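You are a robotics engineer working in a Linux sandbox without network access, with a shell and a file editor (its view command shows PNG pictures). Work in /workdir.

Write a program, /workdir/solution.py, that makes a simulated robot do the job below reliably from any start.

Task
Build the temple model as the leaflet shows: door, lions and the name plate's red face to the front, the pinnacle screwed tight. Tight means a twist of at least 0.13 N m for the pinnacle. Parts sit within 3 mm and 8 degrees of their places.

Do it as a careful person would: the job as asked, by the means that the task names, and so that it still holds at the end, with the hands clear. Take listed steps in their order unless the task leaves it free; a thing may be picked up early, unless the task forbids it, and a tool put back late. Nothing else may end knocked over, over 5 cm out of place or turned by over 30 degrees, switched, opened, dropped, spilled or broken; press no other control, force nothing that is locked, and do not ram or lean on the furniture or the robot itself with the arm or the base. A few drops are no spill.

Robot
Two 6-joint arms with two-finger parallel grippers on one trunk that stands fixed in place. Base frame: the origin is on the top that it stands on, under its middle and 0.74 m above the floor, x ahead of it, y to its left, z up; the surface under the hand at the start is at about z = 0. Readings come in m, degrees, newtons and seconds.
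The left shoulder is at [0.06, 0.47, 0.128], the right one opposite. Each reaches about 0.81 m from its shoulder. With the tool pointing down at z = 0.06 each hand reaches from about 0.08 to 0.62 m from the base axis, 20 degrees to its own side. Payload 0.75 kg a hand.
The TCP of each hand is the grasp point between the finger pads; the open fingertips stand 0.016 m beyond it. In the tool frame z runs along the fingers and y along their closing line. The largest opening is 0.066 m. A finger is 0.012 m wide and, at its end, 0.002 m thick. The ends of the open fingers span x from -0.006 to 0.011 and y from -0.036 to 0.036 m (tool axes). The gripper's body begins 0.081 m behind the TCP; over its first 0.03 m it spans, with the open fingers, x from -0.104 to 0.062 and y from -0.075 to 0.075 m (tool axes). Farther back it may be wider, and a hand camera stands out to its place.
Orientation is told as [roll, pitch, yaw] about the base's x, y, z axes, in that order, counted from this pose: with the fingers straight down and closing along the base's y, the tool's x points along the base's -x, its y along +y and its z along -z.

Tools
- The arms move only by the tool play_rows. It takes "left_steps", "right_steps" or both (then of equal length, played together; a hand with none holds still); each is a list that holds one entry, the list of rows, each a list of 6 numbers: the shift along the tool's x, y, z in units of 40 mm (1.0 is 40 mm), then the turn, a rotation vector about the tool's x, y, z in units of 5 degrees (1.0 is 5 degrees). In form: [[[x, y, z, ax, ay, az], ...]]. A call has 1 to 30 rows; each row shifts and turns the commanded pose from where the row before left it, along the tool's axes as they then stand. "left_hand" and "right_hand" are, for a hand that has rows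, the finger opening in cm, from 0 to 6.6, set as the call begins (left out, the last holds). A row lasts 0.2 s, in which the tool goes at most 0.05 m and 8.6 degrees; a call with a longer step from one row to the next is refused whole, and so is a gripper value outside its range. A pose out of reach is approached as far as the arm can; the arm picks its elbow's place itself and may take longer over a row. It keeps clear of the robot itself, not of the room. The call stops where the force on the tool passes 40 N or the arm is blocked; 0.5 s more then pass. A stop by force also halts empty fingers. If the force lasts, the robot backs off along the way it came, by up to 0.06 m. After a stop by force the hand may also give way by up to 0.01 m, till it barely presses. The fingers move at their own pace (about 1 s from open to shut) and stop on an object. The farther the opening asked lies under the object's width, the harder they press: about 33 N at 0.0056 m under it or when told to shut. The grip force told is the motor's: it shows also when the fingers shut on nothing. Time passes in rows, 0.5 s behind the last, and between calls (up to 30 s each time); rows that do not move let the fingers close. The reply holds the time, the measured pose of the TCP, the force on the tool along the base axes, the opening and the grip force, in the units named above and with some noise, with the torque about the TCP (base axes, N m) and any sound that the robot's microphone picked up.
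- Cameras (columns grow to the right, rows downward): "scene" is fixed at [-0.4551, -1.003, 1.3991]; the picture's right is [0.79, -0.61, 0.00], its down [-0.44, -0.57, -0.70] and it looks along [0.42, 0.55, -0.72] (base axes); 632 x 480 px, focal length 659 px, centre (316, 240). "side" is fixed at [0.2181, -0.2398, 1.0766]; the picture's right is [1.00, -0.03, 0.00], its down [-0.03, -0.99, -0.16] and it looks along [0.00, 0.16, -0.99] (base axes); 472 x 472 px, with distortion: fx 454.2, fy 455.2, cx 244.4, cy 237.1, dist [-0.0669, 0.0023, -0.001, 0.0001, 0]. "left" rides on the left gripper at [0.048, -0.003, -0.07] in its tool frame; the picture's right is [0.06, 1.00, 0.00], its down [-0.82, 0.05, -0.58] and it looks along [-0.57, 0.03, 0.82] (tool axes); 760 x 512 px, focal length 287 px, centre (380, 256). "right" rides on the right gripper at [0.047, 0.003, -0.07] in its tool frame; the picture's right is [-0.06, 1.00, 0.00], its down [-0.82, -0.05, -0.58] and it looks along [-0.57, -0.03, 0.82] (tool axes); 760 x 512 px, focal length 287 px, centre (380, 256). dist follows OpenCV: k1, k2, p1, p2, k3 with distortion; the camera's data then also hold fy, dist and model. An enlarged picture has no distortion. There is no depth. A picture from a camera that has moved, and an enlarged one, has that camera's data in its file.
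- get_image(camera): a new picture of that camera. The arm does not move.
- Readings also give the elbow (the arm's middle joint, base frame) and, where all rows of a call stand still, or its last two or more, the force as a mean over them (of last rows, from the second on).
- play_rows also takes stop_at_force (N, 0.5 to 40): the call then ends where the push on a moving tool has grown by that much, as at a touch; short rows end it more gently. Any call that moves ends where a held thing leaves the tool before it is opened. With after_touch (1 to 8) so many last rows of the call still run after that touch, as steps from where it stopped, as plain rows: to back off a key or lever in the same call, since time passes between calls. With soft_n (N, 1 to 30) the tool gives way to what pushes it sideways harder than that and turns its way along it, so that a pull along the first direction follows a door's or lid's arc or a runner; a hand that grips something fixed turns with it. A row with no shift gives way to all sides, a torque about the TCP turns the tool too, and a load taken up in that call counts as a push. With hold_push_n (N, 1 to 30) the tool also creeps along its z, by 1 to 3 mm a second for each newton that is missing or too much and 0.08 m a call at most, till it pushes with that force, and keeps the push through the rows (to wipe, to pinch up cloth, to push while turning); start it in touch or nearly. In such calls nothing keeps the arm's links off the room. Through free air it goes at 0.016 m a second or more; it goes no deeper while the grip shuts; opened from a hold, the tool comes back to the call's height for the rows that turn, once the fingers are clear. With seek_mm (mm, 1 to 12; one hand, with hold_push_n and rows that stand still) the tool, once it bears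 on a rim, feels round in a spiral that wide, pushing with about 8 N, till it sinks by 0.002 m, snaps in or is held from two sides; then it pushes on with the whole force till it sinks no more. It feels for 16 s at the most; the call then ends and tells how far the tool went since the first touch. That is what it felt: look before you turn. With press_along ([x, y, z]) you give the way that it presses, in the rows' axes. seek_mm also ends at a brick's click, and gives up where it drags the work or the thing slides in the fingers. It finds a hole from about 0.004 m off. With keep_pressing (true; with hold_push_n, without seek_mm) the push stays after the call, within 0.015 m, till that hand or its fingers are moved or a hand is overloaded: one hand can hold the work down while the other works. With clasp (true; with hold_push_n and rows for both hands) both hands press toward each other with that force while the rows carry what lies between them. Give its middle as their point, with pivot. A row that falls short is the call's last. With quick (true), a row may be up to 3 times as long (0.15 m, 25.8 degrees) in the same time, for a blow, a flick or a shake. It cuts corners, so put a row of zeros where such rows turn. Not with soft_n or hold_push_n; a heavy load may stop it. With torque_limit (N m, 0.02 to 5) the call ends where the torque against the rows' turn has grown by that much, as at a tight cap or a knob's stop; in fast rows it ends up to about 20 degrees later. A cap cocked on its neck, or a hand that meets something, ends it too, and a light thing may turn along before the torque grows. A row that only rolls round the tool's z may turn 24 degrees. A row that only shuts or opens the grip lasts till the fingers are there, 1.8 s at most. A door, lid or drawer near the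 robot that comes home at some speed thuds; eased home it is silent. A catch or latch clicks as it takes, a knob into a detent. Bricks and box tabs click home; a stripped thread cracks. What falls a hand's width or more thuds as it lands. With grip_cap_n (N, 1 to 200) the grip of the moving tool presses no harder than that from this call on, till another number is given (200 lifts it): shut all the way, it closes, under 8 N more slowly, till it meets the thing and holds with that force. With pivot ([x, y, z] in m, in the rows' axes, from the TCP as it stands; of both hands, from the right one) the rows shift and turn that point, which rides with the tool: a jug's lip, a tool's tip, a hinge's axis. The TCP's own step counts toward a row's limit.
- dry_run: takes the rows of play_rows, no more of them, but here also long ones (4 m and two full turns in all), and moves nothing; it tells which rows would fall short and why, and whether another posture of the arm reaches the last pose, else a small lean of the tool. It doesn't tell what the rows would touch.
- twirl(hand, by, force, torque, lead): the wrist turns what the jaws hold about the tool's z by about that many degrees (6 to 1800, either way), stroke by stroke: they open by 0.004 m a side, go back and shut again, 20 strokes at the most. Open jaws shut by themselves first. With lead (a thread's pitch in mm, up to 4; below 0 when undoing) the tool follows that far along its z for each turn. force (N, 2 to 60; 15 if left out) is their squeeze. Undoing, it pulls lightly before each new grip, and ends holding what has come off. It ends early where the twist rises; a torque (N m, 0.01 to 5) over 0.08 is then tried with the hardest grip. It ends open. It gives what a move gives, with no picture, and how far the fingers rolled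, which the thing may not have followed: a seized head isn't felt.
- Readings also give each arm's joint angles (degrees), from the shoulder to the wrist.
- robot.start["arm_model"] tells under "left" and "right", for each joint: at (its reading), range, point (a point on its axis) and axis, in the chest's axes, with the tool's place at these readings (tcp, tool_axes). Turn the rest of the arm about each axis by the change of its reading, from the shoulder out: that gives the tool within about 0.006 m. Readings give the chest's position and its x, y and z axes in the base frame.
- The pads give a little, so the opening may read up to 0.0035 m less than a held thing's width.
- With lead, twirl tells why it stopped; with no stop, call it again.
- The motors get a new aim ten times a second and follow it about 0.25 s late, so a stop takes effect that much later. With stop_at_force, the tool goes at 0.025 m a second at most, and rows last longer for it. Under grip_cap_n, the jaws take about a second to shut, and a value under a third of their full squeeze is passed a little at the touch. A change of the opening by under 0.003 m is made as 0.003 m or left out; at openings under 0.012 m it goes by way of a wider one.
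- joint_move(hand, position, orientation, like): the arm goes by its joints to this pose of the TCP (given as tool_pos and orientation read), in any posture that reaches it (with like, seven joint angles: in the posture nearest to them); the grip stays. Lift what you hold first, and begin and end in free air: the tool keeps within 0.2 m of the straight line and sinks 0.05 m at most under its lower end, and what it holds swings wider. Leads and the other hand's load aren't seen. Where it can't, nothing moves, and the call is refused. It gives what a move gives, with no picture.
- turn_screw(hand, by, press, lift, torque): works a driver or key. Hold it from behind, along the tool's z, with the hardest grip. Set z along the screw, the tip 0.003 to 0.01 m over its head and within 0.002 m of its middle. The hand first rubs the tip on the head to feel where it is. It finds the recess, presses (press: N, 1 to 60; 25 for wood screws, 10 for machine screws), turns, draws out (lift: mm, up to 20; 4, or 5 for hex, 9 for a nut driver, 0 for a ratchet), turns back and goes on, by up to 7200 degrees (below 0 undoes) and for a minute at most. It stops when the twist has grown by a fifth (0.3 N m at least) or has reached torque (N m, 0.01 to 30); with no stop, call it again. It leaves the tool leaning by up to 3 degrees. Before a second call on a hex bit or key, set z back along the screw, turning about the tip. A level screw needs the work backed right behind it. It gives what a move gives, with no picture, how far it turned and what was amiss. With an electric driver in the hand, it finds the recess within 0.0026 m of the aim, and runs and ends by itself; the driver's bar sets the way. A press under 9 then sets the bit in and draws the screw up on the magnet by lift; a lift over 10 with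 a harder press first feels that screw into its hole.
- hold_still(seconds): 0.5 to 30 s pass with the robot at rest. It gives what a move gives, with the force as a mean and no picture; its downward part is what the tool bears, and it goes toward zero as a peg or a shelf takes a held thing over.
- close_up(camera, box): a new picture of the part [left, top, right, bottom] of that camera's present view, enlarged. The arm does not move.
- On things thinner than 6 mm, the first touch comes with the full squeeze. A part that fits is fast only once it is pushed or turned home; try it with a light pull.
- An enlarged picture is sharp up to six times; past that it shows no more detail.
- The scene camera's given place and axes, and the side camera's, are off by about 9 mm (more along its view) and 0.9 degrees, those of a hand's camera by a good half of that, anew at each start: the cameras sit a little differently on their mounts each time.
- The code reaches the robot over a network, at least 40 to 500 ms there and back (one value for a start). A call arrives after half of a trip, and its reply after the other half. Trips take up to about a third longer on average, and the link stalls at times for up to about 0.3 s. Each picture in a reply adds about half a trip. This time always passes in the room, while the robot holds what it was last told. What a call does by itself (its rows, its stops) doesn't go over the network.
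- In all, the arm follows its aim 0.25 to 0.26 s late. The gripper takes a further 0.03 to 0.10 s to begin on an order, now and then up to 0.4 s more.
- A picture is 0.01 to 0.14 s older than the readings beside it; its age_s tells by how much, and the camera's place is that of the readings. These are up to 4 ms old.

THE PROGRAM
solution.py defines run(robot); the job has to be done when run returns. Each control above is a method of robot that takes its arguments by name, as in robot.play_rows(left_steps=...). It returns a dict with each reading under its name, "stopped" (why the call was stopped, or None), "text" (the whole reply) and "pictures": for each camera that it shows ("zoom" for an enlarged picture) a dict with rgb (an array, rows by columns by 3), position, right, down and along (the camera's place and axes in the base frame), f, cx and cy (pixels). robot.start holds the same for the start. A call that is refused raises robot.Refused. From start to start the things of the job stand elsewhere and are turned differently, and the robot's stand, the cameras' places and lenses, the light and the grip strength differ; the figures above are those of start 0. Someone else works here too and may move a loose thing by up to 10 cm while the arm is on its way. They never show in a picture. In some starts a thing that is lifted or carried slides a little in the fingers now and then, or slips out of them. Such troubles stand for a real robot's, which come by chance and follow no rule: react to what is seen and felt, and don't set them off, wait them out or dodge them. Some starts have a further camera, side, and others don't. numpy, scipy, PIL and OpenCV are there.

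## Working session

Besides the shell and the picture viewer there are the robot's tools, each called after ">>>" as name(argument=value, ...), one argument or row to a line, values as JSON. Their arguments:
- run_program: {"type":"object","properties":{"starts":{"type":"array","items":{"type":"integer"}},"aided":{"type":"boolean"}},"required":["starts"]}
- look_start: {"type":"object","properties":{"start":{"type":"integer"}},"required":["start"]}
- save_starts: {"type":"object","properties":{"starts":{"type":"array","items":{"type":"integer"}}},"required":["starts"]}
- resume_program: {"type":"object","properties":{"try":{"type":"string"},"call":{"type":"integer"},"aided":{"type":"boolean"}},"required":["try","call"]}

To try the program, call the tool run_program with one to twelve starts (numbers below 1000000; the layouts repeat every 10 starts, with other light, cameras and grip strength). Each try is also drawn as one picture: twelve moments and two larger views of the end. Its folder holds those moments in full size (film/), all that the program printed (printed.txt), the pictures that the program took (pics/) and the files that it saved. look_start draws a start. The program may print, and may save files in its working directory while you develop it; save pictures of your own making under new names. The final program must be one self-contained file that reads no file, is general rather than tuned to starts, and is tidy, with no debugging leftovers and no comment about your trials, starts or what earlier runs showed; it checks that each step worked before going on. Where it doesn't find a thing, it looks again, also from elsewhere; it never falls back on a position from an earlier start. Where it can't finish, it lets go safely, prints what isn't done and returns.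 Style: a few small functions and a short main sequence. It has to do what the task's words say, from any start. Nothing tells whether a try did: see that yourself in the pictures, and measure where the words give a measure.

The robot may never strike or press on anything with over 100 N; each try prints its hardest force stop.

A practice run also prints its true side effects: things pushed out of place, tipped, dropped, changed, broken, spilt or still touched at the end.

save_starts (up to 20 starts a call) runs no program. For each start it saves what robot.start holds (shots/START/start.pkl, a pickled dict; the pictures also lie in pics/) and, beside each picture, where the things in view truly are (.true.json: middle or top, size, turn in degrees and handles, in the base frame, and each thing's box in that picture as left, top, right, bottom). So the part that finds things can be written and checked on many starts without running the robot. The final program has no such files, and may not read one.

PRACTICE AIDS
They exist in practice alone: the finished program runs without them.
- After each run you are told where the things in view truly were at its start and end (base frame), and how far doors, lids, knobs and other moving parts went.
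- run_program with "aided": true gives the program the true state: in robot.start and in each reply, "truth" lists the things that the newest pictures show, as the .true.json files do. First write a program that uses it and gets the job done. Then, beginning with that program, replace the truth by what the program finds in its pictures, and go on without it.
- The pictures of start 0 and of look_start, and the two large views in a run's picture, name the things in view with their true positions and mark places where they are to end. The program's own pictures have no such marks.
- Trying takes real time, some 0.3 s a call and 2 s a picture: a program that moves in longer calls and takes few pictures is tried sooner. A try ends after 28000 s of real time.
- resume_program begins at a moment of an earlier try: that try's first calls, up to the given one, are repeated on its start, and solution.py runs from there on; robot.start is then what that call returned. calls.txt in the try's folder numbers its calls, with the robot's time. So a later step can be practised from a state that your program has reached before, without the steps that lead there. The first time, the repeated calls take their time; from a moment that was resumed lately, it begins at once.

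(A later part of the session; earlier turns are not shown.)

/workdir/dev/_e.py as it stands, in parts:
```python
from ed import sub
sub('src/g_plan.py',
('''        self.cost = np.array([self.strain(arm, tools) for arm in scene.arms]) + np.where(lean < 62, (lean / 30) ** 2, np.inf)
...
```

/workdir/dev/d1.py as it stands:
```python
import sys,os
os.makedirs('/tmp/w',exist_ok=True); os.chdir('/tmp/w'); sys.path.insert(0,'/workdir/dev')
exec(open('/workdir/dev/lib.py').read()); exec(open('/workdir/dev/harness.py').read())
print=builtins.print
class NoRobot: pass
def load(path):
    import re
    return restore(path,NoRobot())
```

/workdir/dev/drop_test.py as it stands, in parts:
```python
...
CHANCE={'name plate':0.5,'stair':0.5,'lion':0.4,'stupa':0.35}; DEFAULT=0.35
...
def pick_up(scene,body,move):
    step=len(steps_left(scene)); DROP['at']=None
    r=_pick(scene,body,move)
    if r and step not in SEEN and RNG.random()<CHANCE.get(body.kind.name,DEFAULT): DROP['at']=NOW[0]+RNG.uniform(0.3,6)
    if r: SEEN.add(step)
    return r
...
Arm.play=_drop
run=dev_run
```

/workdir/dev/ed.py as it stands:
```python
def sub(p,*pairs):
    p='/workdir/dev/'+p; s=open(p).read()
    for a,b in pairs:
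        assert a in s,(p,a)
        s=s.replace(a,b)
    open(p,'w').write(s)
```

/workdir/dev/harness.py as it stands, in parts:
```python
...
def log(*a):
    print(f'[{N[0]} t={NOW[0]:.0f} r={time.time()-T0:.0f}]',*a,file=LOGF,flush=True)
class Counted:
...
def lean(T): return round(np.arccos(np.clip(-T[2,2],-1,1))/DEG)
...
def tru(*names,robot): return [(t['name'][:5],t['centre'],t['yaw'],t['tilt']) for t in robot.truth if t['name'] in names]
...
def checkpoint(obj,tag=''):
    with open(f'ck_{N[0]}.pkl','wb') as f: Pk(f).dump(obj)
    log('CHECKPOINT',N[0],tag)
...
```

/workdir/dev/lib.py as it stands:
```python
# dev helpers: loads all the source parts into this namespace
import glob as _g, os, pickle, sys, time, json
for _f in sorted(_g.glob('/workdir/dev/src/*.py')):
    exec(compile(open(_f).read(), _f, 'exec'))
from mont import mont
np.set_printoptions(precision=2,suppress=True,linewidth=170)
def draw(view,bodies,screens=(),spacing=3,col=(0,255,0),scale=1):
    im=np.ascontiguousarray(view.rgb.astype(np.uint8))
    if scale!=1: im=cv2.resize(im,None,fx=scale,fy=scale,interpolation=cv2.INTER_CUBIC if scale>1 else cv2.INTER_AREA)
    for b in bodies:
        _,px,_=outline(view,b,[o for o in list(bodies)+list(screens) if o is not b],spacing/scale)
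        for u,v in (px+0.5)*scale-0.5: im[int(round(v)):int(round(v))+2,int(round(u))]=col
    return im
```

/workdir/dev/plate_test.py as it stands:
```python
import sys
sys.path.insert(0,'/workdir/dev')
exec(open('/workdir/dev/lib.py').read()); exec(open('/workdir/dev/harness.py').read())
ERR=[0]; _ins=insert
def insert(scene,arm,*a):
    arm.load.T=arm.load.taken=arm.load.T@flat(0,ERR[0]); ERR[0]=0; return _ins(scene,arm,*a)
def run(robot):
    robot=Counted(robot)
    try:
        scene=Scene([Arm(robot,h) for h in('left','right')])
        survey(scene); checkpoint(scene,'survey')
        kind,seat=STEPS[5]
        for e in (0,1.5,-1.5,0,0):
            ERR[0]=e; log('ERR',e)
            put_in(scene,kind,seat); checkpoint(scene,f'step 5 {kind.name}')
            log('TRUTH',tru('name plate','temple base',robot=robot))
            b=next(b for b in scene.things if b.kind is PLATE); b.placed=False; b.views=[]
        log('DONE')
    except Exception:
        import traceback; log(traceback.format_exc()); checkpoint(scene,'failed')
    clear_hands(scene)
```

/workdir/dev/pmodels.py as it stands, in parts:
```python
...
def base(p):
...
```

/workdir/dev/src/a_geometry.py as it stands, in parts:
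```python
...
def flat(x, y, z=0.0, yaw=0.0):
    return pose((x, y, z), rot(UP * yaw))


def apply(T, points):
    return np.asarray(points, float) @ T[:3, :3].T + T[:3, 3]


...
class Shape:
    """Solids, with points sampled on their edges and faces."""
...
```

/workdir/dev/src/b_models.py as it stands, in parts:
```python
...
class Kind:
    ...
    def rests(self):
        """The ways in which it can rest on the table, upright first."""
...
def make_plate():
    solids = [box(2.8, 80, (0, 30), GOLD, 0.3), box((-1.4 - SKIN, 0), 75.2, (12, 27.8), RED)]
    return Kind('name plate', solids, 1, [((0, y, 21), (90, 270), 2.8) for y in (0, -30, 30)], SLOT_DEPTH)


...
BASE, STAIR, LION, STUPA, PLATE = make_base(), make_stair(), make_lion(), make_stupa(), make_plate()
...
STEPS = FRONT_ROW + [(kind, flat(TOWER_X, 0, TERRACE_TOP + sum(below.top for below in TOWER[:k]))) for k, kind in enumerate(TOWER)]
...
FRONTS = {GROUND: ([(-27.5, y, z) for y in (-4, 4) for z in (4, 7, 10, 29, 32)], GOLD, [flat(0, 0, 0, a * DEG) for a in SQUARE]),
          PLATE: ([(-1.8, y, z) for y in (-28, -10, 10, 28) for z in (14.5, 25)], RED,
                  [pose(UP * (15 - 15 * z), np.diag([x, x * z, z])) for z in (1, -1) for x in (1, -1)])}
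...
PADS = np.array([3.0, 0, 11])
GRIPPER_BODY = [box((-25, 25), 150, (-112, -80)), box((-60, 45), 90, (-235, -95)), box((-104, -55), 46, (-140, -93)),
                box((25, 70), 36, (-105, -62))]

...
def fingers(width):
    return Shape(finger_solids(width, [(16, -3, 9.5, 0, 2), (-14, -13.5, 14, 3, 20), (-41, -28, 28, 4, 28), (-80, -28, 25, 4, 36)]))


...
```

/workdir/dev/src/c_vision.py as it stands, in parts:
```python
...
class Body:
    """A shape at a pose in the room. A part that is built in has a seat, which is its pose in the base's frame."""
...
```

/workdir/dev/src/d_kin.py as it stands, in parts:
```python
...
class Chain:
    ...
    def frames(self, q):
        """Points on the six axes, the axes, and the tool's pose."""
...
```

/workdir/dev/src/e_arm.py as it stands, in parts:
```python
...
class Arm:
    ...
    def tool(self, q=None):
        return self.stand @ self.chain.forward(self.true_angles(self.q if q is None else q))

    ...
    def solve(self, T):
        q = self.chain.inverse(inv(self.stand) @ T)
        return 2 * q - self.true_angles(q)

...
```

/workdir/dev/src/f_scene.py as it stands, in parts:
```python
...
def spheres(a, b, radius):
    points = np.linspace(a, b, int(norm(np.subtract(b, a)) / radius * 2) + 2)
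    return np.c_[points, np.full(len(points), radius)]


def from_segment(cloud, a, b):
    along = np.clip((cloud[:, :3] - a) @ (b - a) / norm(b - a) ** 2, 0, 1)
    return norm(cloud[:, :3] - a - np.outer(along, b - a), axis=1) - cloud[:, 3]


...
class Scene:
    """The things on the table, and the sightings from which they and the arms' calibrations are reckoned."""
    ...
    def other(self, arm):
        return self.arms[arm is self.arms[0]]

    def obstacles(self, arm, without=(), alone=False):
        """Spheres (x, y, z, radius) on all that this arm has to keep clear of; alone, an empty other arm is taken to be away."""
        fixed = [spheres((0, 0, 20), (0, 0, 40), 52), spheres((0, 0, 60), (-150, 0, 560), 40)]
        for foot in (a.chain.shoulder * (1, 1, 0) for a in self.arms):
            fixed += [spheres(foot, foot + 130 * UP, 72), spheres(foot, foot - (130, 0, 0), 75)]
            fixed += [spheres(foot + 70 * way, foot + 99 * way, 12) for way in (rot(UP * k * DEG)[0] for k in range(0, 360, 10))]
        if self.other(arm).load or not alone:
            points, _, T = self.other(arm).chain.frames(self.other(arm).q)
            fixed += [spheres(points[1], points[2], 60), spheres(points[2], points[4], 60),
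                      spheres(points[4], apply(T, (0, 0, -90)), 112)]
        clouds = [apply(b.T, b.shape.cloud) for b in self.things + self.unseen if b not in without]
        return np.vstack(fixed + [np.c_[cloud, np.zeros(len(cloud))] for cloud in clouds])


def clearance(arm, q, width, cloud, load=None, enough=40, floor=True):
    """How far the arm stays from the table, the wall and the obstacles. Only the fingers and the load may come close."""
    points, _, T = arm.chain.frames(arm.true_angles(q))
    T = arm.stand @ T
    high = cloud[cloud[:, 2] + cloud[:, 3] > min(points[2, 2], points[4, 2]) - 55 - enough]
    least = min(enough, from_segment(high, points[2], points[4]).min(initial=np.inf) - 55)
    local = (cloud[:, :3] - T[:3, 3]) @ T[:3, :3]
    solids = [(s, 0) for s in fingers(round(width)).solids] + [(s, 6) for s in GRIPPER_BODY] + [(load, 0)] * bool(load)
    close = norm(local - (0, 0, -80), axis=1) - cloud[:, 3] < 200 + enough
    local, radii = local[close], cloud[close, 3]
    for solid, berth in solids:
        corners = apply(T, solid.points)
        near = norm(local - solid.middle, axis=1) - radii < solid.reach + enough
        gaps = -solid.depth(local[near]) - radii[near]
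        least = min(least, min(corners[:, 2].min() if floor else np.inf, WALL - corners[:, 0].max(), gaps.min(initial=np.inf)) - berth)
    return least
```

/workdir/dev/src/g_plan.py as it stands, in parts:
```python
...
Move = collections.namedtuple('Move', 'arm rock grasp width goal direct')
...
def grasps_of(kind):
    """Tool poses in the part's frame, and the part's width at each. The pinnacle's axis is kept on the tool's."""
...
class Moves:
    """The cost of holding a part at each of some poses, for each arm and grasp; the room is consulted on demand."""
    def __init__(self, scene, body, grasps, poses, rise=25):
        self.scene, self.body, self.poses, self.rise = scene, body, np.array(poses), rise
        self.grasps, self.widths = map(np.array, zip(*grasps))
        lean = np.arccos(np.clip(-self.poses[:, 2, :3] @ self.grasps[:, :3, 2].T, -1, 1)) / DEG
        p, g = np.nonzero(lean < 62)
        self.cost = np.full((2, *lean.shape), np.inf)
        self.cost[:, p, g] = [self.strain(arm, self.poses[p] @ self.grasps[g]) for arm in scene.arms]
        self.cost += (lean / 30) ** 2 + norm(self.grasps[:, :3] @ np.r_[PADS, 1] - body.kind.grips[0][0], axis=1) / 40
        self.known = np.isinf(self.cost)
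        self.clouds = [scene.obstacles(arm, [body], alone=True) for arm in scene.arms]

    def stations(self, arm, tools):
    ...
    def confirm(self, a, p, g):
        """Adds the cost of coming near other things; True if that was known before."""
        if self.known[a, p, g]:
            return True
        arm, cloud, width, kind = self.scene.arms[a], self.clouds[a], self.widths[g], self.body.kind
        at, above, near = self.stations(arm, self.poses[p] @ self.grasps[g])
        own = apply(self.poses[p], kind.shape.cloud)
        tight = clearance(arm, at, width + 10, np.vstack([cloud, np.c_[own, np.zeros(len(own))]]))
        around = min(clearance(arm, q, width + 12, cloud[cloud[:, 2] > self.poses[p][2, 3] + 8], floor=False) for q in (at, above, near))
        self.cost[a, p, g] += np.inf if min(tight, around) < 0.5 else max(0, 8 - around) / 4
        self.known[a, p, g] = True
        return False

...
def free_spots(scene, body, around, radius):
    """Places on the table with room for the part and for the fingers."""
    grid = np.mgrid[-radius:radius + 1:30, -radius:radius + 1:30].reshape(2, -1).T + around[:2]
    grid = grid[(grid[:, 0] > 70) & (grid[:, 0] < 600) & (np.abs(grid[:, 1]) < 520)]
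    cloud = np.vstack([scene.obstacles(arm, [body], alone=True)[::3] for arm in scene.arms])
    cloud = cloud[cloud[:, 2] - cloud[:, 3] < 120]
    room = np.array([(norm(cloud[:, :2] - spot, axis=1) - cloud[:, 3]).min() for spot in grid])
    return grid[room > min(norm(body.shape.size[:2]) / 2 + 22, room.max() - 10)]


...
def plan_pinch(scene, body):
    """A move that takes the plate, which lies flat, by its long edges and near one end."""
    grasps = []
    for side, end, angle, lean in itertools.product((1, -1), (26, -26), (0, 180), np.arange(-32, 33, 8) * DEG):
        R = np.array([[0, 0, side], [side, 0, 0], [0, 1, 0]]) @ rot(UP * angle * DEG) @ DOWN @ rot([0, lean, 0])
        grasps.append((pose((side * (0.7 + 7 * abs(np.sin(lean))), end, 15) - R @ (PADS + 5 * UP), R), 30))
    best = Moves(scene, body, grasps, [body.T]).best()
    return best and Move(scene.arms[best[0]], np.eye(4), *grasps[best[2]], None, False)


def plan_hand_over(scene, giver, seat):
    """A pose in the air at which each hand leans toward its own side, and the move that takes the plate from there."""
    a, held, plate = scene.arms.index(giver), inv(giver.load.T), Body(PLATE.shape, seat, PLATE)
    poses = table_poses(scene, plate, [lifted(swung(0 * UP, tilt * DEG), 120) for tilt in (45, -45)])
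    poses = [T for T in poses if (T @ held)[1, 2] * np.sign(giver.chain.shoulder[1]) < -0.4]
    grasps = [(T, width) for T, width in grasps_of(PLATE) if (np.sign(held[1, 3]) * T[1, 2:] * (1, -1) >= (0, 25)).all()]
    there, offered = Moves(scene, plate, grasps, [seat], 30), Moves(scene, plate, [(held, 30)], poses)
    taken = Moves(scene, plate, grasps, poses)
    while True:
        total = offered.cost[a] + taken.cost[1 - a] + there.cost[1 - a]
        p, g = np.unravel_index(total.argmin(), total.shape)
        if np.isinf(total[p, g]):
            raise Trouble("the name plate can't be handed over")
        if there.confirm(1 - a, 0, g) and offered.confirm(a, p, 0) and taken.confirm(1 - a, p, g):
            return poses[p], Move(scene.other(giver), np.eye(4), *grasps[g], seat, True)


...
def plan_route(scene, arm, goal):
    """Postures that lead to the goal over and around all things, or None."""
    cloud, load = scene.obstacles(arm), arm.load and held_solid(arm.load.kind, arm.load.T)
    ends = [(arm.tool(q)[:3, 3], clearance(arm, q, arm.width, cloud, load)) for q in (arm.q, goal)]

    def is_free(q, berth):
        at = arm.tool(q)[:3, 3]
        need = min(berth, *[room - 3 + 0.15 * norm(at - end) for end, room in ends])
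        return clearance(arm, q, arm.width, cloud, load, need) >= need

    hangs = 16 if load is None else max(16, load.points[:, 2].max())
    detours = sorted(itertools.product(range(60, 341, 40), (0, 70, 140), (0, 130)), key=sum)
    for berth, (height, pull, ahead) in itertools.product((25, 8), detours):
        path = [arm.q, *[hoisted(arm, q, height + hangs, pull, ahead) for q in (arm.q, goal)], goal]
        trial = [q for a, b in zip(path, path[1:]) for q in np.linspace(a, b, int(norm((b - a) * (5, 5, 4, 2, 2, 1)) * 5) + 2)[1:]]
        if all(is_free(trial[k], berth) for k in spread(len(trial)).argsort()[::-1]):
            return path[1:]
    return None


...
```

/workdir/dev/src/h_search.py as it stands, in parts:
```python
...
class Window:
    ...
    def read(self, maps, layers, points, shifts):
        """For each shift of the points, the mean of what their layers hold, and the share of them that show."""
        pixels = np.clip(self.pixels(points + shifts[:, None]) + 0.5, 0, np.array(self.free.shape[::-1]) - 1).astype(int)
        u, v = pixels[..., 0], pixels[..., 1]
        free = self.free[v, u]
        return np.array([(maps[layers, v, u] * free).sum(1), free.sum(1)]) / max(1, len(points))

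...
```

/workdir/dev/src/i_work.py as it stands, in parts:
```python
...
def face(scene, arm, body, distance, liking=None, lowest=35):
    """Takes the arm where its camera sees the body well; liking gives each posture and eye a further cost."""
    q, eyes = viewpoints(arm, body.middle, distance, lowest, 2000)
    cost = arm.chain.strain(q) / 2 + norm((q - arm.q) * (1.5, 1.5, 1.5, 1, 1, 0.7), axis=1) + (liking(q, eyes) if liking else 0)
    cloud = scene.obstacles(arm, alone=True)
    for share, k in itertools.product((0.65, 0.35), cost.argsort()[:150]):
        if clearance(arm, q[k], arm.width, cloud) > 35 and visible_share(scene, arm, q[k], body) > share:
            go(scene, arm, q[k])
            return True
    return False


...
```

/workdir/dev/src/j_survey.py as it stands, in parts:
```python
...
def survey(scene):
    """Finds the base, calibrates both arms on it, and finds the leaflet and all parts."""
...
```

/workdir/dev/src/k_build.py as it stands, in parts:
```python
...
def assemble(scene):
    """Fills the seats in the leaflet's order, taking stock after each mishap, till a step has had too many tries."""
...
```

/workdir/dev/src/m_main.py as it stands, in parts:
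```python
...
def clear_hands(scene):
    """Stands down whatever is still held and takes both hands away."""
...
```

```bash
cd /workdir/dev; export OMP_NUM_THREADS=1 OPENBLAS_NUM_THREADS=1
cat > t3.py <<'E'
exec(open('/workdir/dev/d1.py').read())
import glob
for d in ('027_start50','027_start51','028_start66'):
    L=open(f'/workdir/runs/{d}/log.txt').read()
    import re
    n=re.findall(r'CHECKPOINT (\d+) step 4',L)[0]
    S=load(f'/workdir/runs/{d}/ck_{n}.pkl'); seat=S.base.T@STEPS[5][1]; plate=next(b for b in S.things if b.kind is PLATE)
    print(d,S.base.T[:2,3])
    for y in (0,-10,-15,-20,-30,10,15,20,30):
        PLATE.grips=[((0,y,21),(90,270),2.8)]
        grasps=[(T,w) for T,w in grasps_of(PLATE) if abs(T[2,2])>0.6]
        there=Moves(S,plate,grasps,[seat],30)
        for a in (0,1):
            for g in range(len(grasps)): there.confirm(a,0,g)
            print(y,a,sorted({(round(np.arcsin(T[1,2])/DEG),round(float(c),1)) for (T,w),c in zip(grasps,there.cost[a,0]) if c<4}))
E
python t3.py
```

```text
027_start50 [278.73 -48.63]
0 0 [(-25, 2.4), (-17, 1.0), (-17, 1.7), (-10, 0.4), (-10, 1.0), (-5, 0.3), (-5, 0.6), (0, 0.1), (0, 0.6), (5, 0.2), (5, 0.8), (10, 1.4)]
0 1 [(-25, 3.1), (-17, 1.7), (-10, 0.8), (-10, 1.0), (-5, 0.2), (-5, 0.7), (0, 0.1), (0, 0.3), (5, 0.2), (10, 0.4), (10, 0.6), (17, 0.8), (17, 1.8), (25, 2.4)]
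-10 0 [(-25, 1.4), (-25, 2.5), (-17, 0.7), (-17, 0.8), (-10, 0.4), (-10, 0.6), (-5, 0.2), (-5, 0.6), (0, 0.6), (0, 0.9), (5, 1.1), (5, 1.4), (10, 3.2)]
-10 1 [(-25, 2.1), (-25, 2.5), (-17, 0.7), (-17, 1.4), (-10, 0.4), (-10, 0.9), (-5, 0.2), (-5, 0.6), (0, 0.1), (0, 1.1), (5, 0.4), (5, 1.2), (10, 1.2), (10, 1.8), (17, 2.1)]
-15 0 [(-25, 1.3), (-25, 1.8), (-17, 0.7), (-17, 0.8), (-10, 0.6), (-5, 0.6), (-5, 1.0), (0, 1.3), (0, 1.5), (5, 1.9)]
-15 1 [(-25, 1.8), (-25, 2.0), (-17, 0.7), (-17, 1.4), (-10, 0.4), (-10, 1.1), (-5, 0.2), (-5, 1.4), (0, 0.8), (0, 1.6), (5, 1.1), (10, 1.6)]
-20 0 [(-35, 3.2), (-25, 1.2), (-25, 1.4), (-17, 0.7), (-17, 1.0), (-10, 1.0), (-10, 1.3), (-5, 1.5), (-5, 1.8), (0, 1.9), (5, 2.8)]
-20 1 [(-35, 3.5), (-25, 1.4), (-25, 1.9), (-17, 0.7), (-17, 1.6), (-10, 0.7), (-10, 1.8), (-5, 1.0), (-5, 2.1), (0, 1.3), (5, 1.8)]
-30 0 [(-35, 2.5), (-35, 2.8), (-25, 1.7), (-25, 2.1), (-17, 1.9), (-17, 2.1)]
-30 1 [(-35, 2.5), (-35, 2.9), (-25, 1.7), (-25, 2.8), (-17, 1.8), (-17, 2.6)]
10 0 [(-17, 2.1), (-10, 1.1), (-5, 0.7), (-5, 1.7), (0, 0.1), (0, 1.5), (5, 0.1), (5, 1.0), (10, 0.5), (10, 1.0)]
10 1 [(-17, 2.8), (-10, 1.7), (-5, 1.2), (-5, 1.3), (0, 0.4), (0, 1.0), (5, 0.2), (5, 0.5), (10, 0.3), (17, 0.7), (25, 1.3), (25, 2.2)]
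15 0 [(-10, 1.8), (-5, 1.2), (0, 0.8), (0, 2.0), (5, 0.4), (5, 1.6), (10, 0.5), (10, 1.3)]
15 1 [(-10, 2.4), (-5, 1.7), (0, 1.1), (0, 1.6), (5, 0.5), (5, 1.1), (10, 0.4), (10, 0.7), (17, 0.7), (25, 1.3), (25, 1.7)]
20 0 [(0, 1.5), (5, 1.1), (5, 2.4), (10, 0.7), (10, 2.1), (17, 2.3)]
20 1 [(0, 1.8), (5, 1.2), (5, 1.8), (10, 0.7), (10, 1.5), (17, 0.5), (17, 1.0), (25, 1.1), (25, 1.3), (35, 3.7)]
30 0 [(17, 2.2), (17, 2.9)]
30 1 [(17, 1.9), (17, 2.1), (25, 1.9), (25, 2.1), (35, 3.3), (35, 3.5)]
027_start51 [ 324.19 -151.68]
0 0 [(-25, 2.3), (-17, 3.0), (-17, 3.3)]
0 1 [(-25, 2.3), (-17, 0.8), (-17, 1.6), (-10, 0.4), (-10, 0.7), (-5, 0.2), (-5, 0.3), (0, 0.1), (5, 0.2), (10, 0.4), (10, 0.5), (17, 0.8), (17, 1.7), (25, 2.4)]
-10 0 [(-25, 1.3), (-25, 2.4)]
-10 1 [(-25, 1.2), (-25, 2.4), (-17, 0.7), (-17, 0.8), (-10, 0.4), (-5, 0.2), (0, 0.1), (0, 0.9), (5, 0.4), (5, 1.2), (10, 1.2), (10, 1.8), (17, 2.0)]
-15 0 [(-25, 1.6), (-25, 1.8)]
-15 1 [(-25, 1.3), (-25, 1.7), (-17, 0.7), (-17, 0.8), (-10, 0.3), (-10, 0.7), (-5, 0.2), (-5, 1.0), (0, 0.8), (0, 1.5), (5, 1.1), (10, 1.6)]
-20 0 [(-35, 2.8), (-25, 1.6), (-25, 2.0)]
-20 1 [(-35, 2.8), (-25, 1.2), (-25, 1.3), (-17, 0.7), (-17, 1.0), (-10, 0.6), (-10, 1.3), (-5, 1.0), (-5, 1.7), (0, 1.4), (5, 1.9)]
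-30 0 [(-44, 3.8), (-35, 2.2), (-35, 2.4), (-25, 3.1)]
-30 1 [(-44, 3.6), (-35, 2.2), (-35, 2.4), (-25, 1.7), (-25, 2.0), (-17, 1.8), (-17, 2.0)]
10 0 [(-17, 2.7)]
10 1 [(-17, 1.9), (-10, 1.0), (-10, 1.8), (-5, 0.6), (-5, 1.2), (0, 0.1), (0, 0.8), (5, 0.2), (5, 0.3), (10, 0.3), (17, 0.7), (25, 1.4), (25, 2.3)]
15 0 []
15 1 [(-10, 1.6), (-5, 1.0), (0, 0.6), (0, 1.4), (5, 0.2), (5, 0.9), (10, 0.4), (10, 0.5), (17, 0.7), (25, 1.3), (25, 1.8), (35, 3.7)]
20 0 []
20 1 [(-5, 1.9), (0, 1.3), (0, 1.8), (5, 0.8), (5, 1.7), (10, 0.6), (10, 1.3), (17, 0.5), (17, 0.8), (25, 1.2), (25, 1.3), (35, 3.2)]
30 0 []
30 1 [(10, 1.9), (17, 1.8), (17, 2.0), (25, 1.7), (25, 2.0), (35, 2.7), (35, 3.0)]
028_start66 [ 326.29 -151.95]
0 0 []
0 1 []
-10 0 []
-10 1 []
-15 0 []
-15 1 []
-20 0 []
-20 1 []
-30 0 []
-30 1 [(-10, 2.0)]
10 0 []
10 1 []
15 0 []
15 1 []
20 0 []
20 1 []
30 0 []
30 1 []
```

```bash
cd /workdir/dev; export OMP_NUM_THREADS=1 OPENBLAS_NUM_THREADS=1
python - <<'E'
from ed import sub
sub('src/f_scene.py',
('''    def obstacles(self, arm, without=(), alone=False):
        """Spheres (x, y, z, radius) on all that this arm has to keep clear of; alone, an empty other arm is taken to be away."""
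        fixed = [spheres((0, 0, 20), (0, 0, 40), 52), spheres((0, 0, 60), (-150, 0, 560), 40)]
        for foot in (a.chain.shoulder * (1, 1, 0) for a in self.arms):
''','''    def obstacles(self, without=(), arms=()):
        """Spheres (x, y, z, radius) on the robot's stands, on the things, and on these arms."""
        fixed = [spheres((0, 0, 20), (0, 0, 40), 52), spheres((0, 0, 60), (-150, 0, 560), 40)]
        for foot in (arm.chain.shoulder * (1, 1, 0) for arm in self.arms):
'''),
('''        if self.other(arm).load or not alone:
            points, _, T = self.other(arm).chain.frames(self.other(arm).q)
            fixed += [spheres(points[1], points[2], 60), spheres(points[2], points[4], 60),
                      spheres(points[4], apply(T, (0, 0, -90)), 112)]
        clouds = [apply(b.T, b.shape.cloud) for b in self.things + self.unseen if b not in without]
        return np.vstack(fixed + [np.c_[cloud, np.zeros(len(cloud))] for cloud in clouds])
''','''        things = [dots(body.T, body.shape) for body in self.things + self.unseen if body not in without]
        return np.vstack(fixed + things + [arm_spheres(arm, arm.q) for arm in arms])
'''),
('''def from_segment(''','''def dots(T, shape, radius=0):
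    return np.c_[apply(T, shape.cloud), np.full(len(shape.cloud), radius)]


def arm_spheres(arm, q):
    points, T = arm.chain.frames(q)[0], arm.tool(q)
    return np.vstack([spheres(points[1], points[2], 60), spheres(points[2], points[4], 60),
                      dots(T, GRIPPER_BODY, 8), dots(T, fingers(round(arm.width)))])


def from_segment('''),
("[(s, 6) for s in GRIPPER_BODY]","[(s, 6) for s in GRIPPER_BODY.solids]"))
sub('src/b_models.py',
('''GRIPPER_BODY = [box((-25, 25), 150, (-112, -80)), box((-60, 45), 90, (-235, -95)), box((-104, -55), 46, (-140, -93)),
                box((25, 70), 36, (-105, -62))]''','''GRIPPER_BODY = Shape([box((-25, 25), 150, (-112, -80)), box((-60, 45), 90, (-235, -95)), box((-104, -55), 46, (-140, -93)),
                      box((25, 70), 36, (-105, -62))])'''),
("for y in (0, -30, 30)]","for y in (0, -20, 20, -30, 30)]"))
sub('src/g_plan.py',
("        self.clouds = [scene.obstacles(arm, [body], alone=True) for arm in scene.arms]\n","        self.cloud = scene.obstacles([body])\n"),
("self.scene.arms[a], self.clouds[a], self.widths[g]","self.scene.arms[a], self.cloud, self.widths[g]"),
('''        own = apply(self.poses[p], kind.shape.cloud)
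        tight = clearance(arm, at, width + 10, np.vstack([cloud, np.c_[own, np.zeros(len(own))]]))
''','''        tight = clearance(arm, at, width + 10, np.vstack([cloud, dots(self.poses[p], kind.shape)]))
'''),
("    cloud = np.vstack([scene.obstacles(arm, [body], alone=True)[::3] for arm in scene.arms])\n","    cloud = scene.obstacles([body])[::3]\n"),
("cloud, load = scene.obstacles(arm), arm.load","cloud, load = scene.obstacles(arms=[scene.other(arm)]), arm.load"),
('''    a, held, plate = scene.arms.index(giver), inv(giver.load.T), Body(PLATE.shape, seat, PLATE)
''','''    a, taker, held, plate = scene.arms.index(giver), scene.other(giver), inv(giver.load.T), Body(PLATE.shape, seat, PLATE)
'''),
("    grasps = [(T, width) for T, width in grasps_of(PLATE) if (np.sign(held[1, 3]) * T[1, 2:] * (1, -1) >= (0, 25)).all()]\n",
 "    grasps = [(T, width) for T, width in grasps_of(PLATE) if -np.sign(held[1, 3]) * T[1, 3] > 15]\n"),
('''            return poses[p], Move(scene.other(giver), np.eye(4), *grasps[g], seat, True)
''','''            if clearance(taker, taker.solve(poses[p] @ grasps[g][0]), 17, arm_spheres(giver, giver.solve(poses[p] @ held))) > 6:
                return poses[p], Move(taker, np.eye(4), *grasps[g], seat, True)
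            taken.cost[:, p, g] = np.inf
'''))
sub('src/i_work.py',("scene.obstacles(arm, alone=True)","scene.obstacles(arms=[other for other in scene.arms if other.load and other is not arm])"))
sub('src/j_survey.py',("scene.obstacles(arm, alone=True)","scene.obstacles()"))
E
grep -n "GRIPPER_BODY\|obstacles(" src/*.py
cat > t2.py <<'E'
exec(open('/workdir/dev/d1.py').read())
import re
for d in ('027_start50','027_start51','027_start52'):
  L=open(f'/workdir/runs/{d}/log.txt').read(); n=re.findall(r'CHECKPOINT (\d+) step 4',L)[0]
  for x,y,yaw in ((260,140,0),(200,-330,50)):
    S=load(f'/workdir/runs/{d}/ck_{n}.pkl')
    b=next(b for b in S.things if b.kind is PLATE)
    x,y=free_spots(S,b,np.array([x,y]),100)[0]
    b.T=flat(x,y,0,yaw*DEG)@PLATE.rests[1]
    if 1:
            t=time.time(); m=plan_pinch(S,b); print(d,x,y,b.lies_flat,round(time.time()-t,1), m and (m.arm.hand,lean(b.T@m.grasp),apply(m.grasp,PADS),m.arm.solve(b.T@m.grasp)/DEG))
            if m:
                S.things.remove(b); a=m.arm; a.load=Body(b.shape,inv(m.grasp),PLATE); a.width=29
                for turn in FRONTS[PLATE][2]:
                    a.load.T=inv(m.grasp)@turn; t=time.time()
                    try:
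                        T,mv=plan_hand_over(S,a,S.base.T@STEPS[5][1])
                        print(' ',round(time.time()-t,1),T[:3,3].round(),'giver',lean(T@inv(a.load.T)),(a.solve(T@inv(a.load.T))/DEG).round(),'taker',lean(T@mv.grasp),(mv.arm.solve(T@mv.grasp)/DEG).round(),lean(mv.goal@mv.grasp),apply(mv.grasp,PADS).round())
                    except Trouble as e: print(e)
                a.load=None
E
python t2.py
```

```text
src/b_models.py:140:GRIPPER_BODY = Shape([box((-25, 25), 150, (-112, -80)), box((-60, 45), 90, (-235, -95)), box((-104, -55), 46, (-140, -93)),
src/f_scene.py:23:                      dots(T, GRIPPER_BODY, 8), dots(T, fingers(round(arm.width)))])
src/f_scene.py:110:    def obstacles(self, without=(), arms=()):
src/f_scene.py:127:    solids = [(s, 0) for s in fingers(round(width)).solids] + [(s, 6) for s in GRIPPER_BODY.solids] + [(load, 0)] * bool(load)
src/g_plan.py:46:        self.cloud = scene.obstacles([body])
src/g_plan.py:81:    cloud = scene.obstacles([body])[::3]
src/g_plan.py:177:    cloud, load = scene.obstacles(arms=[scene.other(arm)]), arm.load and held_solid(arm.load.kind, arm.load.T)
src/i_work.py:42:    cloud = scene.obstacles(arms=[other for other in scene.arms if other.load and other is not arm])
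src/j_survey.py:23:    cloud = scene.obstacles()
027_start50 160 130 True 0.0 ('left', 0, array([-5.7, 26. , 15. ]), array([-71.53,   9.07, 121.33,  -2.87,  49.76,  21.6 ]))
  1.0 [ 95.  66. 120.] giver 45 [-92. -10. 129.  48.  31.  22.] taker 45 [ 76.  13. 102.  46.  41.  12.] 0 [  0. -20.  21.]
  1.5 [ 95.  66. 120.] giver 45 [-92. -10. 129.  48.  31.  22.] taker 45 [ 76.  13. 102.  46.  41.  12.] 0 [ 0. 20. 21.]
  2.1 [  95. -144.  120.] giver 45 [-79.  29.  76. -43.  46. -25.] taker 45 [101. -28. 145. -52.  36. -18.] 0 [ 0. 20. 21.]
  1.2 [  95. -144.  120.] giver 45 [-79.  29.  76. -43.  46. -25.] taker 45 [101. -28. 145. -52.  36. -18.] 0 [  0. -20.  21.]
027_start50 220 -430 True 0.0 ('right', 8, array([ -6.63, -26.7 ,  15.  ]), array([  1.21, -12.  , 148.43,   4.32,  49.71,  33.41]))
  0.4 [  95. -144.  120.] giver 46 [ 64. -22. 141.  50.  34.  20.] taker 46 [-82.  23.  86. -33.  31. -54.] 10 [ 0. 20. 22.]
  0.4 [  95. -144.  120.] giver 46 [ 64. -22. 141.  50.  34.  20.] taker 46 [-82.  23.  86. -33.  31. -54.] 10 [  0. -20.  22.]
  0.4 [  95. -144.  120.] giver 46 [111. -14. 134. -57.  49.  -5.] taker 46 [-77.  26.  80. -38.  37. 154.] 10 [  0. -20.  22.]
  0.4 [  95. -144.  120.] giver 46 [111. -14. 134. -57.  49.  -5.] taker 46 [-77.  26.  80. -38.  37. 154.] 10 [ 0. 20. 22.]
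027_start51 160 40 True 0.0 ('left', 0, array([-5.7, 26. , 15. ]), array([-76.03,  21.9 , 101.44,  -0.19,  55.18,  15.56]))
  0.9 [125.  23. 120.] giver 45 [-87.  -2. 121.  46.  25.  29.] taker 45 [ 69.   8. 109.  52.  44.   5.] 0 [  0. -20.  21.]
  1.0 [125.  23. 120.] giver 45 [-87.  -2. 121.  46.  25.  29.] taker 45 [ 69.   8. 109.  52.  44.   5.] 0 [ 0. 20. 21.]
  1.0 [305.  23. 120.] giver 45 [-54.   9. 107. -47.  33. -20.] taker 45 [  51.   17.   95.   45.   38. -159.] 0 [ 0. 20. 21.]
  1.0 [305.  23. 120.] giver 45 [-54.   9. 107. -47.  33. -20.] taker 45 [  51.   17.   95.   45.   38. -159.] 0 [  0. -20.  21.]
027_start51 100 -280 True 0.0 ('right', 0, array([-5.7, 26. , 15. ]), array([ 83.63, -11.71, 147.44,   0.55,  42.72, 122.07]))
the name plate can't be handed over
the name plate can't be handed over
the name plate can't be handed over
the name plate can't be handed over
027_start52 160 40 True 0.0 ('left', 0, array([-5.7, 26. , 15. ]), array([-75.87,  22.61, 101.11,   0.09,  56.7 ,  11.77]))
  1.0 [275.  25. 120.] giver 45 [-52.  11. 105. -47.  36. 158.] taker 45 [ 60.  11. 104.  41.  31.  30.] 0 [  0. -20.  21.]
  1.0 [275.  25. 120.] giver 45 [-52.  11. 105. -47.  36. 158.] taker 45 [ 60.  11. 104.  41.  31.  30.] 0 [ 0. 20. 21.]
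  1.3 [275.  25. 120.] giver 45 [-57.   6. 111. -46.  31. -26.] taker 45 [  56.   14.  100.   42.   34. -154.] 0 [ 0. 20. 21.]
  1.4 [275.  25. 120.] giver 45 [-57.   6. 111. -46.  31. -26.] taker 45 [  56.   14.  100.   42.   34. -154.] 0 [  0. -20.  21.]
027_start52 100 -310 True 0.0 ('right', 8, array([-6.63, 26.7 , 15.  ]), array([ 92.39, -12.35, 149.24, -10.18,  48.35, -41.82]))
  1.5 [275.  25. 120.] giver 46 [ 78.  16.  98. -43.  31. -40.] taker 50 [-49.  10. 108. -59.  32.  11.] 25 [  0. -30.  23.]
the name plate can't be handed over
the name plate can't be handed over
  1.7 [275.  25. 120.] giver 46 [51. 38. 62. 44. 76.  8.] taker 50 [-56.   5. 116. -62.  31. 148.] 25 [  0. -30.  23.]
```

```bash
cd /workdir/dev; export OMP_NUM_THREADS=1 OPENBLAS_NUM_THREADS=1
python - <<'E'
from ed import sub
sub('src/g_plan.py',
('''    """A move that takes the plate, which lies flat, by its long edges and near one end."""''','''    """A move that takes the plate, which lies flat, by its long edges and near one end; best with the arm farther from the base."""'''),
('''    best = Moves(scene, body, grasps, [body.T]).best()
''','''    here = Moves(scene, body, grasps, [body.T])
    here.cost[int(scene.base.T[1, 3] < 0)] += 4
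    best = here.best()
'''))
s=open('drop_test.py').read()
s=s.replace("run=dev_run\n","")
s+='''
CHANCE['name plate']=1; STEPS[:]=STEPS[5:6]
def run(robot):
    robot=Counted(robot)
    try:
        scene=Scene([Arm(robot,h) for h in('left','right')])
        survey(scene); checkpoint(scene,'survey')
        for k in range(3):
            SEEN.clear(); assemble(scene); log('TRUTH',tru('name plate','temple base',robot=robot))
            b=next(b for b in scene.things if b.kind is PLATE); b.seat=None; b.views=[]
        log('DONE')
    except Exception:
        import traceback; log(traceback.format_exc()); checkpoint(scene,'failed')
    clear_hands(scene)
'''
s=s.replace("RNG.uniform(0.3,6)","RNG.uniform(1.0,3.5)")
open('plate_test.py','w').write(s)
E
cp plate_test.py ../solution.py; grep -n "STEPS\[-1\]" src/*.py
```

```text
src/k_build.py:327:    miss = gap(T, scene.base.T @ STEPS[-1][1])
```

>>> run_program(
  starts=[70,71,72,75,77,79],
  aided=true,
)

```text
start 70: the program ran to its end; ended at 675 s after 348 calls; force stops 0; side effects: none; picture: runs/029_start70/film.png
truly, at the start (base frame, m): stair middle [0.176, 0.106, 0.025], turned -74.0 degrees; guardian lion middle [0.292, 0.137, 0.025], turned -24.0 degrees; guardian lion middle [0.174, 0.184, 0.025], turned -53.0 degrees; little stupa middle [0.524, 0.204, 0.025], turned -70.0 degrees; little stupa middle [0.075, 0.014, 0.025], turned 23.0 degrees; name plate middle [0.468, 0.092, 0.02], turned -97.0 degrees; ground storey middle [0.381, 0.11, 0.041], turned -17.0 degrees; large roof middle [0.182, -0.268, 0.015], turned -105.0 degrees; middle storey middle [0.304, 0.198, 0.03], turned -52.0 degrees; middle roof middle [0.403, -0.248, 0.013], turned -85.0 degrees;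 top storey middle [0.109, -0.064, 0.032], turned 96.0 degrees; small roof middle [0.365, -0.427, 0.013], turned 147.0 degrees; lotus ring middle [0.442, -0.16, 0.004], turned 136.0 degrees; pinnacle middle [0.264, -0.385, 0.02], turned -120.0 degrees; leaflet middle [0.589, -0.181, 0.133], turned -86.0 degrees; temple base middle [0.278, -0.05, 0.033], turned -90.0 degrees
truly, at the end (base frame, m): stair middle [0.176, 0.106, 0.025], turned -74.0 degrees; guardian lion middle [0.292, 0.137, 0.025], turned -24.0 degrees; guardian lion middle [0.174, 0.184, 0.025], turned -53.0 degrees; little stupa middle [0.524, 0.204, 0.025], turned -70.0 degrees; little stupa middle [0.075, 0.014, 0.025], turned 23.0 degrees; name plate middle [0.137, -0.05, 0.002], turned -86.0 degrees; ground storey middle [0.381, 0.111, 0.041], turned -17.0 degrees; large roof middle [0.182, -0.268, 0.015], turned -105.0 degrees; middle storey middle [0.304, 0.198, 0.03], turned -52.0 degrees; middle roof middle [0.403, -0.248, 0.013], turned -85.0 degrees; top storey middle [0.093, -0.061, 0.032], turned 61.0 degrees; small roof middle [0.365, -0.427, 0.013], turned 147.0 degrees; lotus ring middle [0.442, -0.16, 0.004], turned 136.0 degrees; pinnacle middle [0.264, -0.385, 0.02], turned -120.0 degrees; hand bell middle [0.61, -0.62, 0.068], turned -125.0 degrees; timber offcut middle [0.61, 0.53, 0.018], turned -55.0 degrees
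the name plate slipped out of the fingers
the name plate slipped out of the fingers
the name plate slipped out of the fingers
the name plate can't be taken where it is
the name plate can't be taken where it is
the name plate can't be taken where it is
the name plate can't be taken where it is
the name plate can't be taken where it is
the name plate can't be taken where it is
the name plate can't be taken where it is

start 71: the program ran to its end; ended at 268 s after 138 calls; force stops 0; side effects: tm plate is still touched; picture: runs/029_start71/film.png
truly, at the start (base frame, m): stair middle [0.326, 0.087, 0.025], turned -86.0 degrees; guardian lion middle [0.151, 0.063, 0.025], turned -149.0 degrees; guardian lion middle [0.256, 0.079, 0.025], turned -114.0 degrees; little stupa middle [0.479, 0.178, 0.025], turned -60.0 degrees; little stupa middle [0.491, 0.004, 0.025], turned -11.0 degrees; name plate middle [0.396, 0.136, 0.02], turned -107.0 degrees; ground storey middle [0.144, -0.125, 0.041], turned -5.0 degrees; large roof middle [0.254, -0.353, 0.015], turned 176.0 degrees; middle storey middle [0.403, 0.26, 0.03], turned 112.0 degrees; middle roof middle [0.391, -0.355, 0.013], turned -88.0 degrees; top storey middle [0.413, 0.048, 0.032], turned -62.0 degrees; small roof middle [0.553, -0.526, 0.013], turned 123.0 degrees; lotus ring middle [0.354, -0.47, 0.004], turned 103.0 degrees; pinnacle middle [0.303, -0.506, 0.009], turned 116.0 degrees; timber offcut middle [0.66, 0.43, 0.018], turned -55.0 degrees; leaflet middle [0.619, -0.23, 0.133], turned -90.0 degrees
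truly, at the end (base frame, m): stair middle [0.326, 0.087, 0.025], turned -86.0 degrees; guardian lion middle [0.151, 0.063, 0.025], turned -149.0 degrees; guardian lion middle [0.256, 0.079, 0.025], turned -114.0 degrees; little stupa middle [0.479, 0.178, 0.025], turned -60.0 degrees; little stupa middle [0.491, 0.004, 0.025], turned -11.0 degrees; name plate middle [0.367, 0.196, 0.028], turned -96.0 degrees; ground storey middle [0.144, -0.125, 0.041], turned -5.0 degrees; large roof middle [0.254, -0.353, 0.015], turned 176.0 degrees; middle storey middle [0.308, 0.226, 0.03], turned 121.0 degrees; middle roof middle [0.391, -0.355, 0.013], turned -88.0 degrees; top storey middle [0.413, 0.048, 0.032], turned -62.0 degrees; small roof middle [0.553, -0.526, 0.013], turned 123.0 degrees; lotus ring middle [0.354, -0.47, 0.004], turned 103.0 degrees; pinnacle middle [0.303, -0.506, 0.009], turned 116.0 degrees; slotted block middle [0.4, 0.133, 0.007], turned -111.0 degrees; timber offcut middle [0.66, 0.43, 0.018], turned -55.0 degrees
the name plate slipped out of the fingers
the name plate can't be handed over
there is no room to leave the name plate
there is no room to leave the name plate
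there is no room to leave the name plate
there is no room to leave the name plate
there is no room to leave the name plate
there is no room to leave the name plate
there is no room to leave the name plate
there is no room to leave the name plate
there is no room to leave the name plate
there is no room to leave the name plate
there is no room to leave the name plate
there is no room to leave the name plate
there is no room to leave the name plate
there is no room to leave the name plate

start 72: the program ran to its end; ended at 513 s after 269 calls; force stops 0; side effects: none; picture: runs/029_start72/film.png
truly, at the start (base frame, m): stair middle [0.368, 0.041, 0.025], turned -83.0 degrees; guardian lion middle [0.171, 0.042, 0.025], turned -90.0 degrees; guardian lion middle [0.256, 0.142, 0.025], turned -122.0 degrees; little stupa middle [0.453, 0.117, 0.025], turned 179.0 degrees; little stupa middle [0.614, 0.089, 0.025], turned 4.0 degrees; name plate middle [0.519, 0.08, 0.02], turned -66.0 degrees; ground storey middle [0.061, -0.1, 0.041], turned -81.0 degrees; large roof middle [0.272, -0.354, 0.015], turned -88.0 degrees; middle storey middle [0.343, 0.196, 0.03], turned -107.0 degrees; middle roof middle [0.442, -0.325, 0.013], turned -91.0 degrees; top storey middle [0.061, 0.097, 0.032], turned -26.0 degrees; small roof middle [0.441, -0.46, 0.013], turned -45.0 degrees; lotus ring middle [0.088, -0.212, 0.004], turned 40.0 degrees; pinnacle middle [0.332, -0.512, 0.008], turned 55.0 degrees; slotted block middle [0.519, 0.08, 0.007], turned -66.0 degrees; temple base middle [0.328, -0.15, 0.033], turned -90.0 degrees
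truly, at the end (base frame, m): stair middle [0.368, 0.041, 0.025], turned -83.0 degrees; guardian lion middle [0.171, 0.042, 0.025], turned -90.0 degrees; guardian lion middle [0.256, 0.142, 0.025], turned -122.0 degrees; little stupa middle [0.453, 0.117, 0.025], turned 179.0 degrees; little stupa middle [0.614, 0.089, 0.025], turned 4.0 degrees; name plate middle [0.194, -0.15, 0.002], turned -90.0 degrees; ground storey middle [0.061, -0.1, 0.041], turned -81.0 degrees; large roof middle [0.272, -0.354, 0.015], turned -88.0 degrees; middle storey middle [0.343, 0.196, 0.03], turned -107.0 degrees; middle roof middle [0.442, -0.325, 0.013], turned -91.0 degrees; top storey middle [0.061, 0.097, 0.032], turned -26.0 degrees; small roof middle [0.441, -0.46, 0.013], turned -45.0 degrees; lotus ring middle [0.088, -0.212, 0.004], turned 40.0 degrees; pinnacle middle [0.332, -0.512, 0.008], turned 55.0 degrees
the name plate slipped out of the fingers
the name plate slipped out of the fingers
the name plate can't be taken where it is
the name plate can't be taken where it is
the name plate can't be taken where it is
the name plate can't be taken where it is
the name plate can't be taken where it is
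the name plate can't be taken where it is
the name plate can't be taken where it is

start 75: the program ran to its end; ended at 768 s after 387 calls; force stops 0; side effects: none; picture: runs/029_start75/film.png
truly, at the start (base frame, m): stair middle [0.139, -0.007, 0.025], turned -93.0 degrees; guardian lion middle [0.138, 0.105, 0.025], turned -85.0 degrees; guardian lion middle [0.331, 0.23, 0.025], turned 57.0 degrees; little stupa middle [0.153, -0.093, 0.025], turned 138.0 degrees; little stupa middle [0.253, 0.152, 0.025], turned 111.0 degrees; name plate middle [0.483, 0.122, 0.02], turned -73.0 degrees; ground storey middle [0.472, 0.238, 0.041], turned 139.0 degrees; large roof middle [0.28, -0.251, 0.015], turned -92.0 degrees; middle storey middle [0.408, 0.141, 0.03], turned 29.0 degrees; middle roof middle [0.425, -0.26, 0.013], turned -75.0 degrees; top storey middle [0.255, 0.247, 0.032], turned -140.0 degrees; small roof middle [0.143, -0.242, 0.013], turned -80.0 degrees; lotus ring middle [0.446, -0.441, 0.004], turned 106.0 degrees; pinnacle middle [0.146, -0.372, 0.02], turned -93.0 degrees; temple base middle [0.328, -0.05, 0.033], turned -90.0 degrees; slotted block middle [0.483, 0.122, 0.007], turned -73.0 degrees
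truly, at the end (base frame, m): stair middle [0.139, -0.007, 0.025], turned -93.0 degrees; guardian lion middle [0.138, 0.105, 0.025], turned -85.0 degrees; guardian lion middle [0.331, 0.23, 0.025], turned 57.0 degrees; little stupa middle [0.153, -0.093, 0.025], turned 138.0 degrees; little stupa middle [0.253, 0.152, 0.025], turned 111.0 degrees; name plate middle [0.228, -0.053, 0.024], turned -90.0 degrees; ground storey middle [0.472, 0.238, 0.041], turned 139.0 degrees; large roof middle [0.28, -0.251, 0.015], turned -92.0 degrees; middle storey middle [0.408, 0.141, 0.03], turned 29.0 degrees; middle roof middle [0.425, -0.26, 0.013], turned -75.0 degrees; top storey middle [0.255, 0.247, 0.032], turned -140.0 degrees; small roof middle [0.143, -0.242, 0.013], turned -80.0 degrees; lotus ring middle [0.446, -0.441, 0.004], turned 106.0 degrees; pinnacle middle [0.146, -0.372, 0.02], turned -93.0 degrees; timber offcut middle [0.66, 0.53, 0.018], turned -55.0 degrees; hand bell middle [0.66, -0.62, 0.068], turned -125.0 degrees
the name plate slipped out of the fingers
the name plate slipped out of the fingers

start 77: the program ran to its end; ended at 277 s after 132 calls; force stops 0; side effects: tm plate is still touched; picture: runs/029_start77/film.png
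truly, at the start (base frame, m): stair middle [0.257, 0.095, 0.025], turned -92.0 degrees; guardian lion middle [0.135, 0.075, 0.025], turned -103.0 degrees; guardian lion middle [0.347, 0.123, 0.025], turned -27.0 degrees; little stupa middle [0.416, 0.134, 0.025], turned 113.0 degrees; little stupa middle [0.298, 0.165, 0.025], turned 174.0 degrees; name plate middle [0.524, 0.178, 0.02], turned -94.0 degrees; ground storey middle [0.65, 0.172, 0.041], turned -15.0 degrees; large roof middle [0.05, -0.191, 0.015], turned 20.0 degrees; middle storey middle [0.06, 0.143, 0.03], turned -18.0 degrees; middle roof middle [0.271, -0.263, 0.013], turned 54.0 degrees; top storey middle [0.424, 0.257, 0.032], turned -108.0 degrees; small roof middle [0.404, -0.433, 0.013], turned 29.0 degrees; lotus ring middle [0.221, -0.431, 0.004], turned 125.0 degrees; pinnacle middle [0.274, -0.417, 0.02], turned -102.0 degrees; temple base middle [0.329, -0.05, 0.033], turned -90.0 degrees; slotted block middle [0.524, 0.178, 0.007], turned -94.0 degrees
truly, at the end (base frame, m): stair middle [0.257, 0.095, 0.025], turned -92.0 degrees; guardian lion middle [0.135, 0.075, 0.025], turned -103.0 degrees; guardian lion middle [0.347, 0.123, 0.025], turned -27.0 degrees; little stupa middle [0.406, 0.129, 0.025], turned 108.0 degrees; little stupa middle [0.298, 0.165, 0.025], turned 174.0 degrees; name plate middle [0.432, 0.148, 0.026], turned -63.0 degrees; ground storey middle [0.65, 0.172, 0.041], turned -15.0 degrees; large roof middle [0.05, -0.191, 0.015], turned 20.0 degrees; middle storey middle [0.06, 0.143, 0.03], turned -18.0 degrees; middle roof middle [0.271, -0.263, 0.013], turned 54.0 degrees; top storey middle [0.424, 0.257, 0.032], turned -108.0 degrees; small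 roof middle [0.404, -0.433, 0.013], turned 29.0 degrees; lotus ring middle [0.221, -0.431, 0.004], turned 125.0 degrees; pinnacle middle [0.274, -0.417, 0.02], turned -102.0 degrees; slotted block middle [0.524, 0.178, 0.007], turned -95.0 degrees; temple base middle [0.328, -0.05, 0.033], turned -90.0 degrees
the name plate slipped out of the fingers
the name plate can't be handed over
there is no room to leave the name plate
there is no room to leave the name plate
there is no room to leave the name plate
there is no room to leave the name plate
there is no room to leave the name plate
there is no room to leave the name plate
there is no room to leave the name plate
there is no room to leave the name plate
there is no room to leave the name plate
there is no room to leave the name plate
there is no room to leave the name plate
there is no room to leave the name plate
there is no room to leave the name plate
there is no room to leave the name plate

start 79: the program ran to its end; ended at 320 s after 169 calls; force stops 0; side effects: none; picture: runs/029_start79/film.png
truly, at the start (base frame, m): stair middle [0.279, 0.114, 0.025], turned -77.0 degrees; guardian lion middle [0.278, 0.171, 0.025], turned -51.0 degrees; guardian lion middle [0.164, 0.234, 0.025], turned -110.0 degrees; little stupa middle [0.396, 0.166, 0.025], turned -45.0 degrees; little stupa middle [0.49, 0.079, 0.025], turned -26.0 degrees; name plate middle [0.505, 0.168, 0.02], turned -100.0 degrees; ground storey middle [0.404, 0.236, 0.041], turned 159.0 degrees; large roof middle [0.272, -0.257, 0.015], turned -96.0 degrees; middle storey middle [0.126, 0.039, 0.03], turned 100.0 degrees; middle roof middle [0.432, -0.282, 0.013], turned -126.0 degrees; top storey middle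 [0.144, 0.157, 0.032], turned -144.0 degrees; small roof middle [0.342, -0.422, 0.013], turned -31.0 degrees; lotus ring middle [0.125, -0.336, 0.004], turned -61.0 degrees; pinnacle middle [0.232, -0.382, 0.008], turned -152.0 degrees; temple base middle [0.328, -0.05, 0.033], turned -90.0 degrees; slotted block middle [0.505, 0.168, 0.007], turned -100.0 degrees
truly, at the end (base frame, m): stair middle [0.279, 0.114, 0.025], turned -77.0 degrees; guardian lion middle [0.278, 0.171, 0.025], turned -51.0 degrees; guardian lion middle [0.164, 0.234, 0.025], turned -110.0 degrees; little stupa middle [0.396, 0.166, 0.025], turned -45.0 degrees; little stupa middle [0.49, 0.079, 0.025], turned -26.0 degrees; name plate middle [0.131, -0.088, 0.002], turned -151.0 degrees; ground storey middle [0.404, 0.236, 0.041], turned 159.0 degrees; large roof middle [0.272, -0.257, 0.015], turned -96.0 degrees; middle storey middle [0.126, 0.039, 0.03], turned 100.0 degrees; middle roof middle [0.432, -0.282, 0.013], turned -126.0 degrees; top storey middle [0.144, 0.157, 0.032], turned -144.0 degrees; small roof middle [0.342, -0.422, 0.013], turned -31.0 degrees; lotus ring middle [0.125, -0.336, 0.004], turned -61.0 degrees; pinnacle middle [0.232, -0.382, 0.008], turned -152.0 degrees; timber offcut middle [0.66, 0.53, 0.018], turned -55.0 degrees; hand bell middle [0.66, -0.62, 0.068], turned -125.0 degrees
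the name plate slipped out of the fingers
the front of the name plate can't be made out
the name plate can't be taken where it is
the name plate can't be taken where it is
the name plate can't be taken where it is
the name plate can't be taken where it is
the name plate can't be taken where it is
the name plate can't be taken where it is
```

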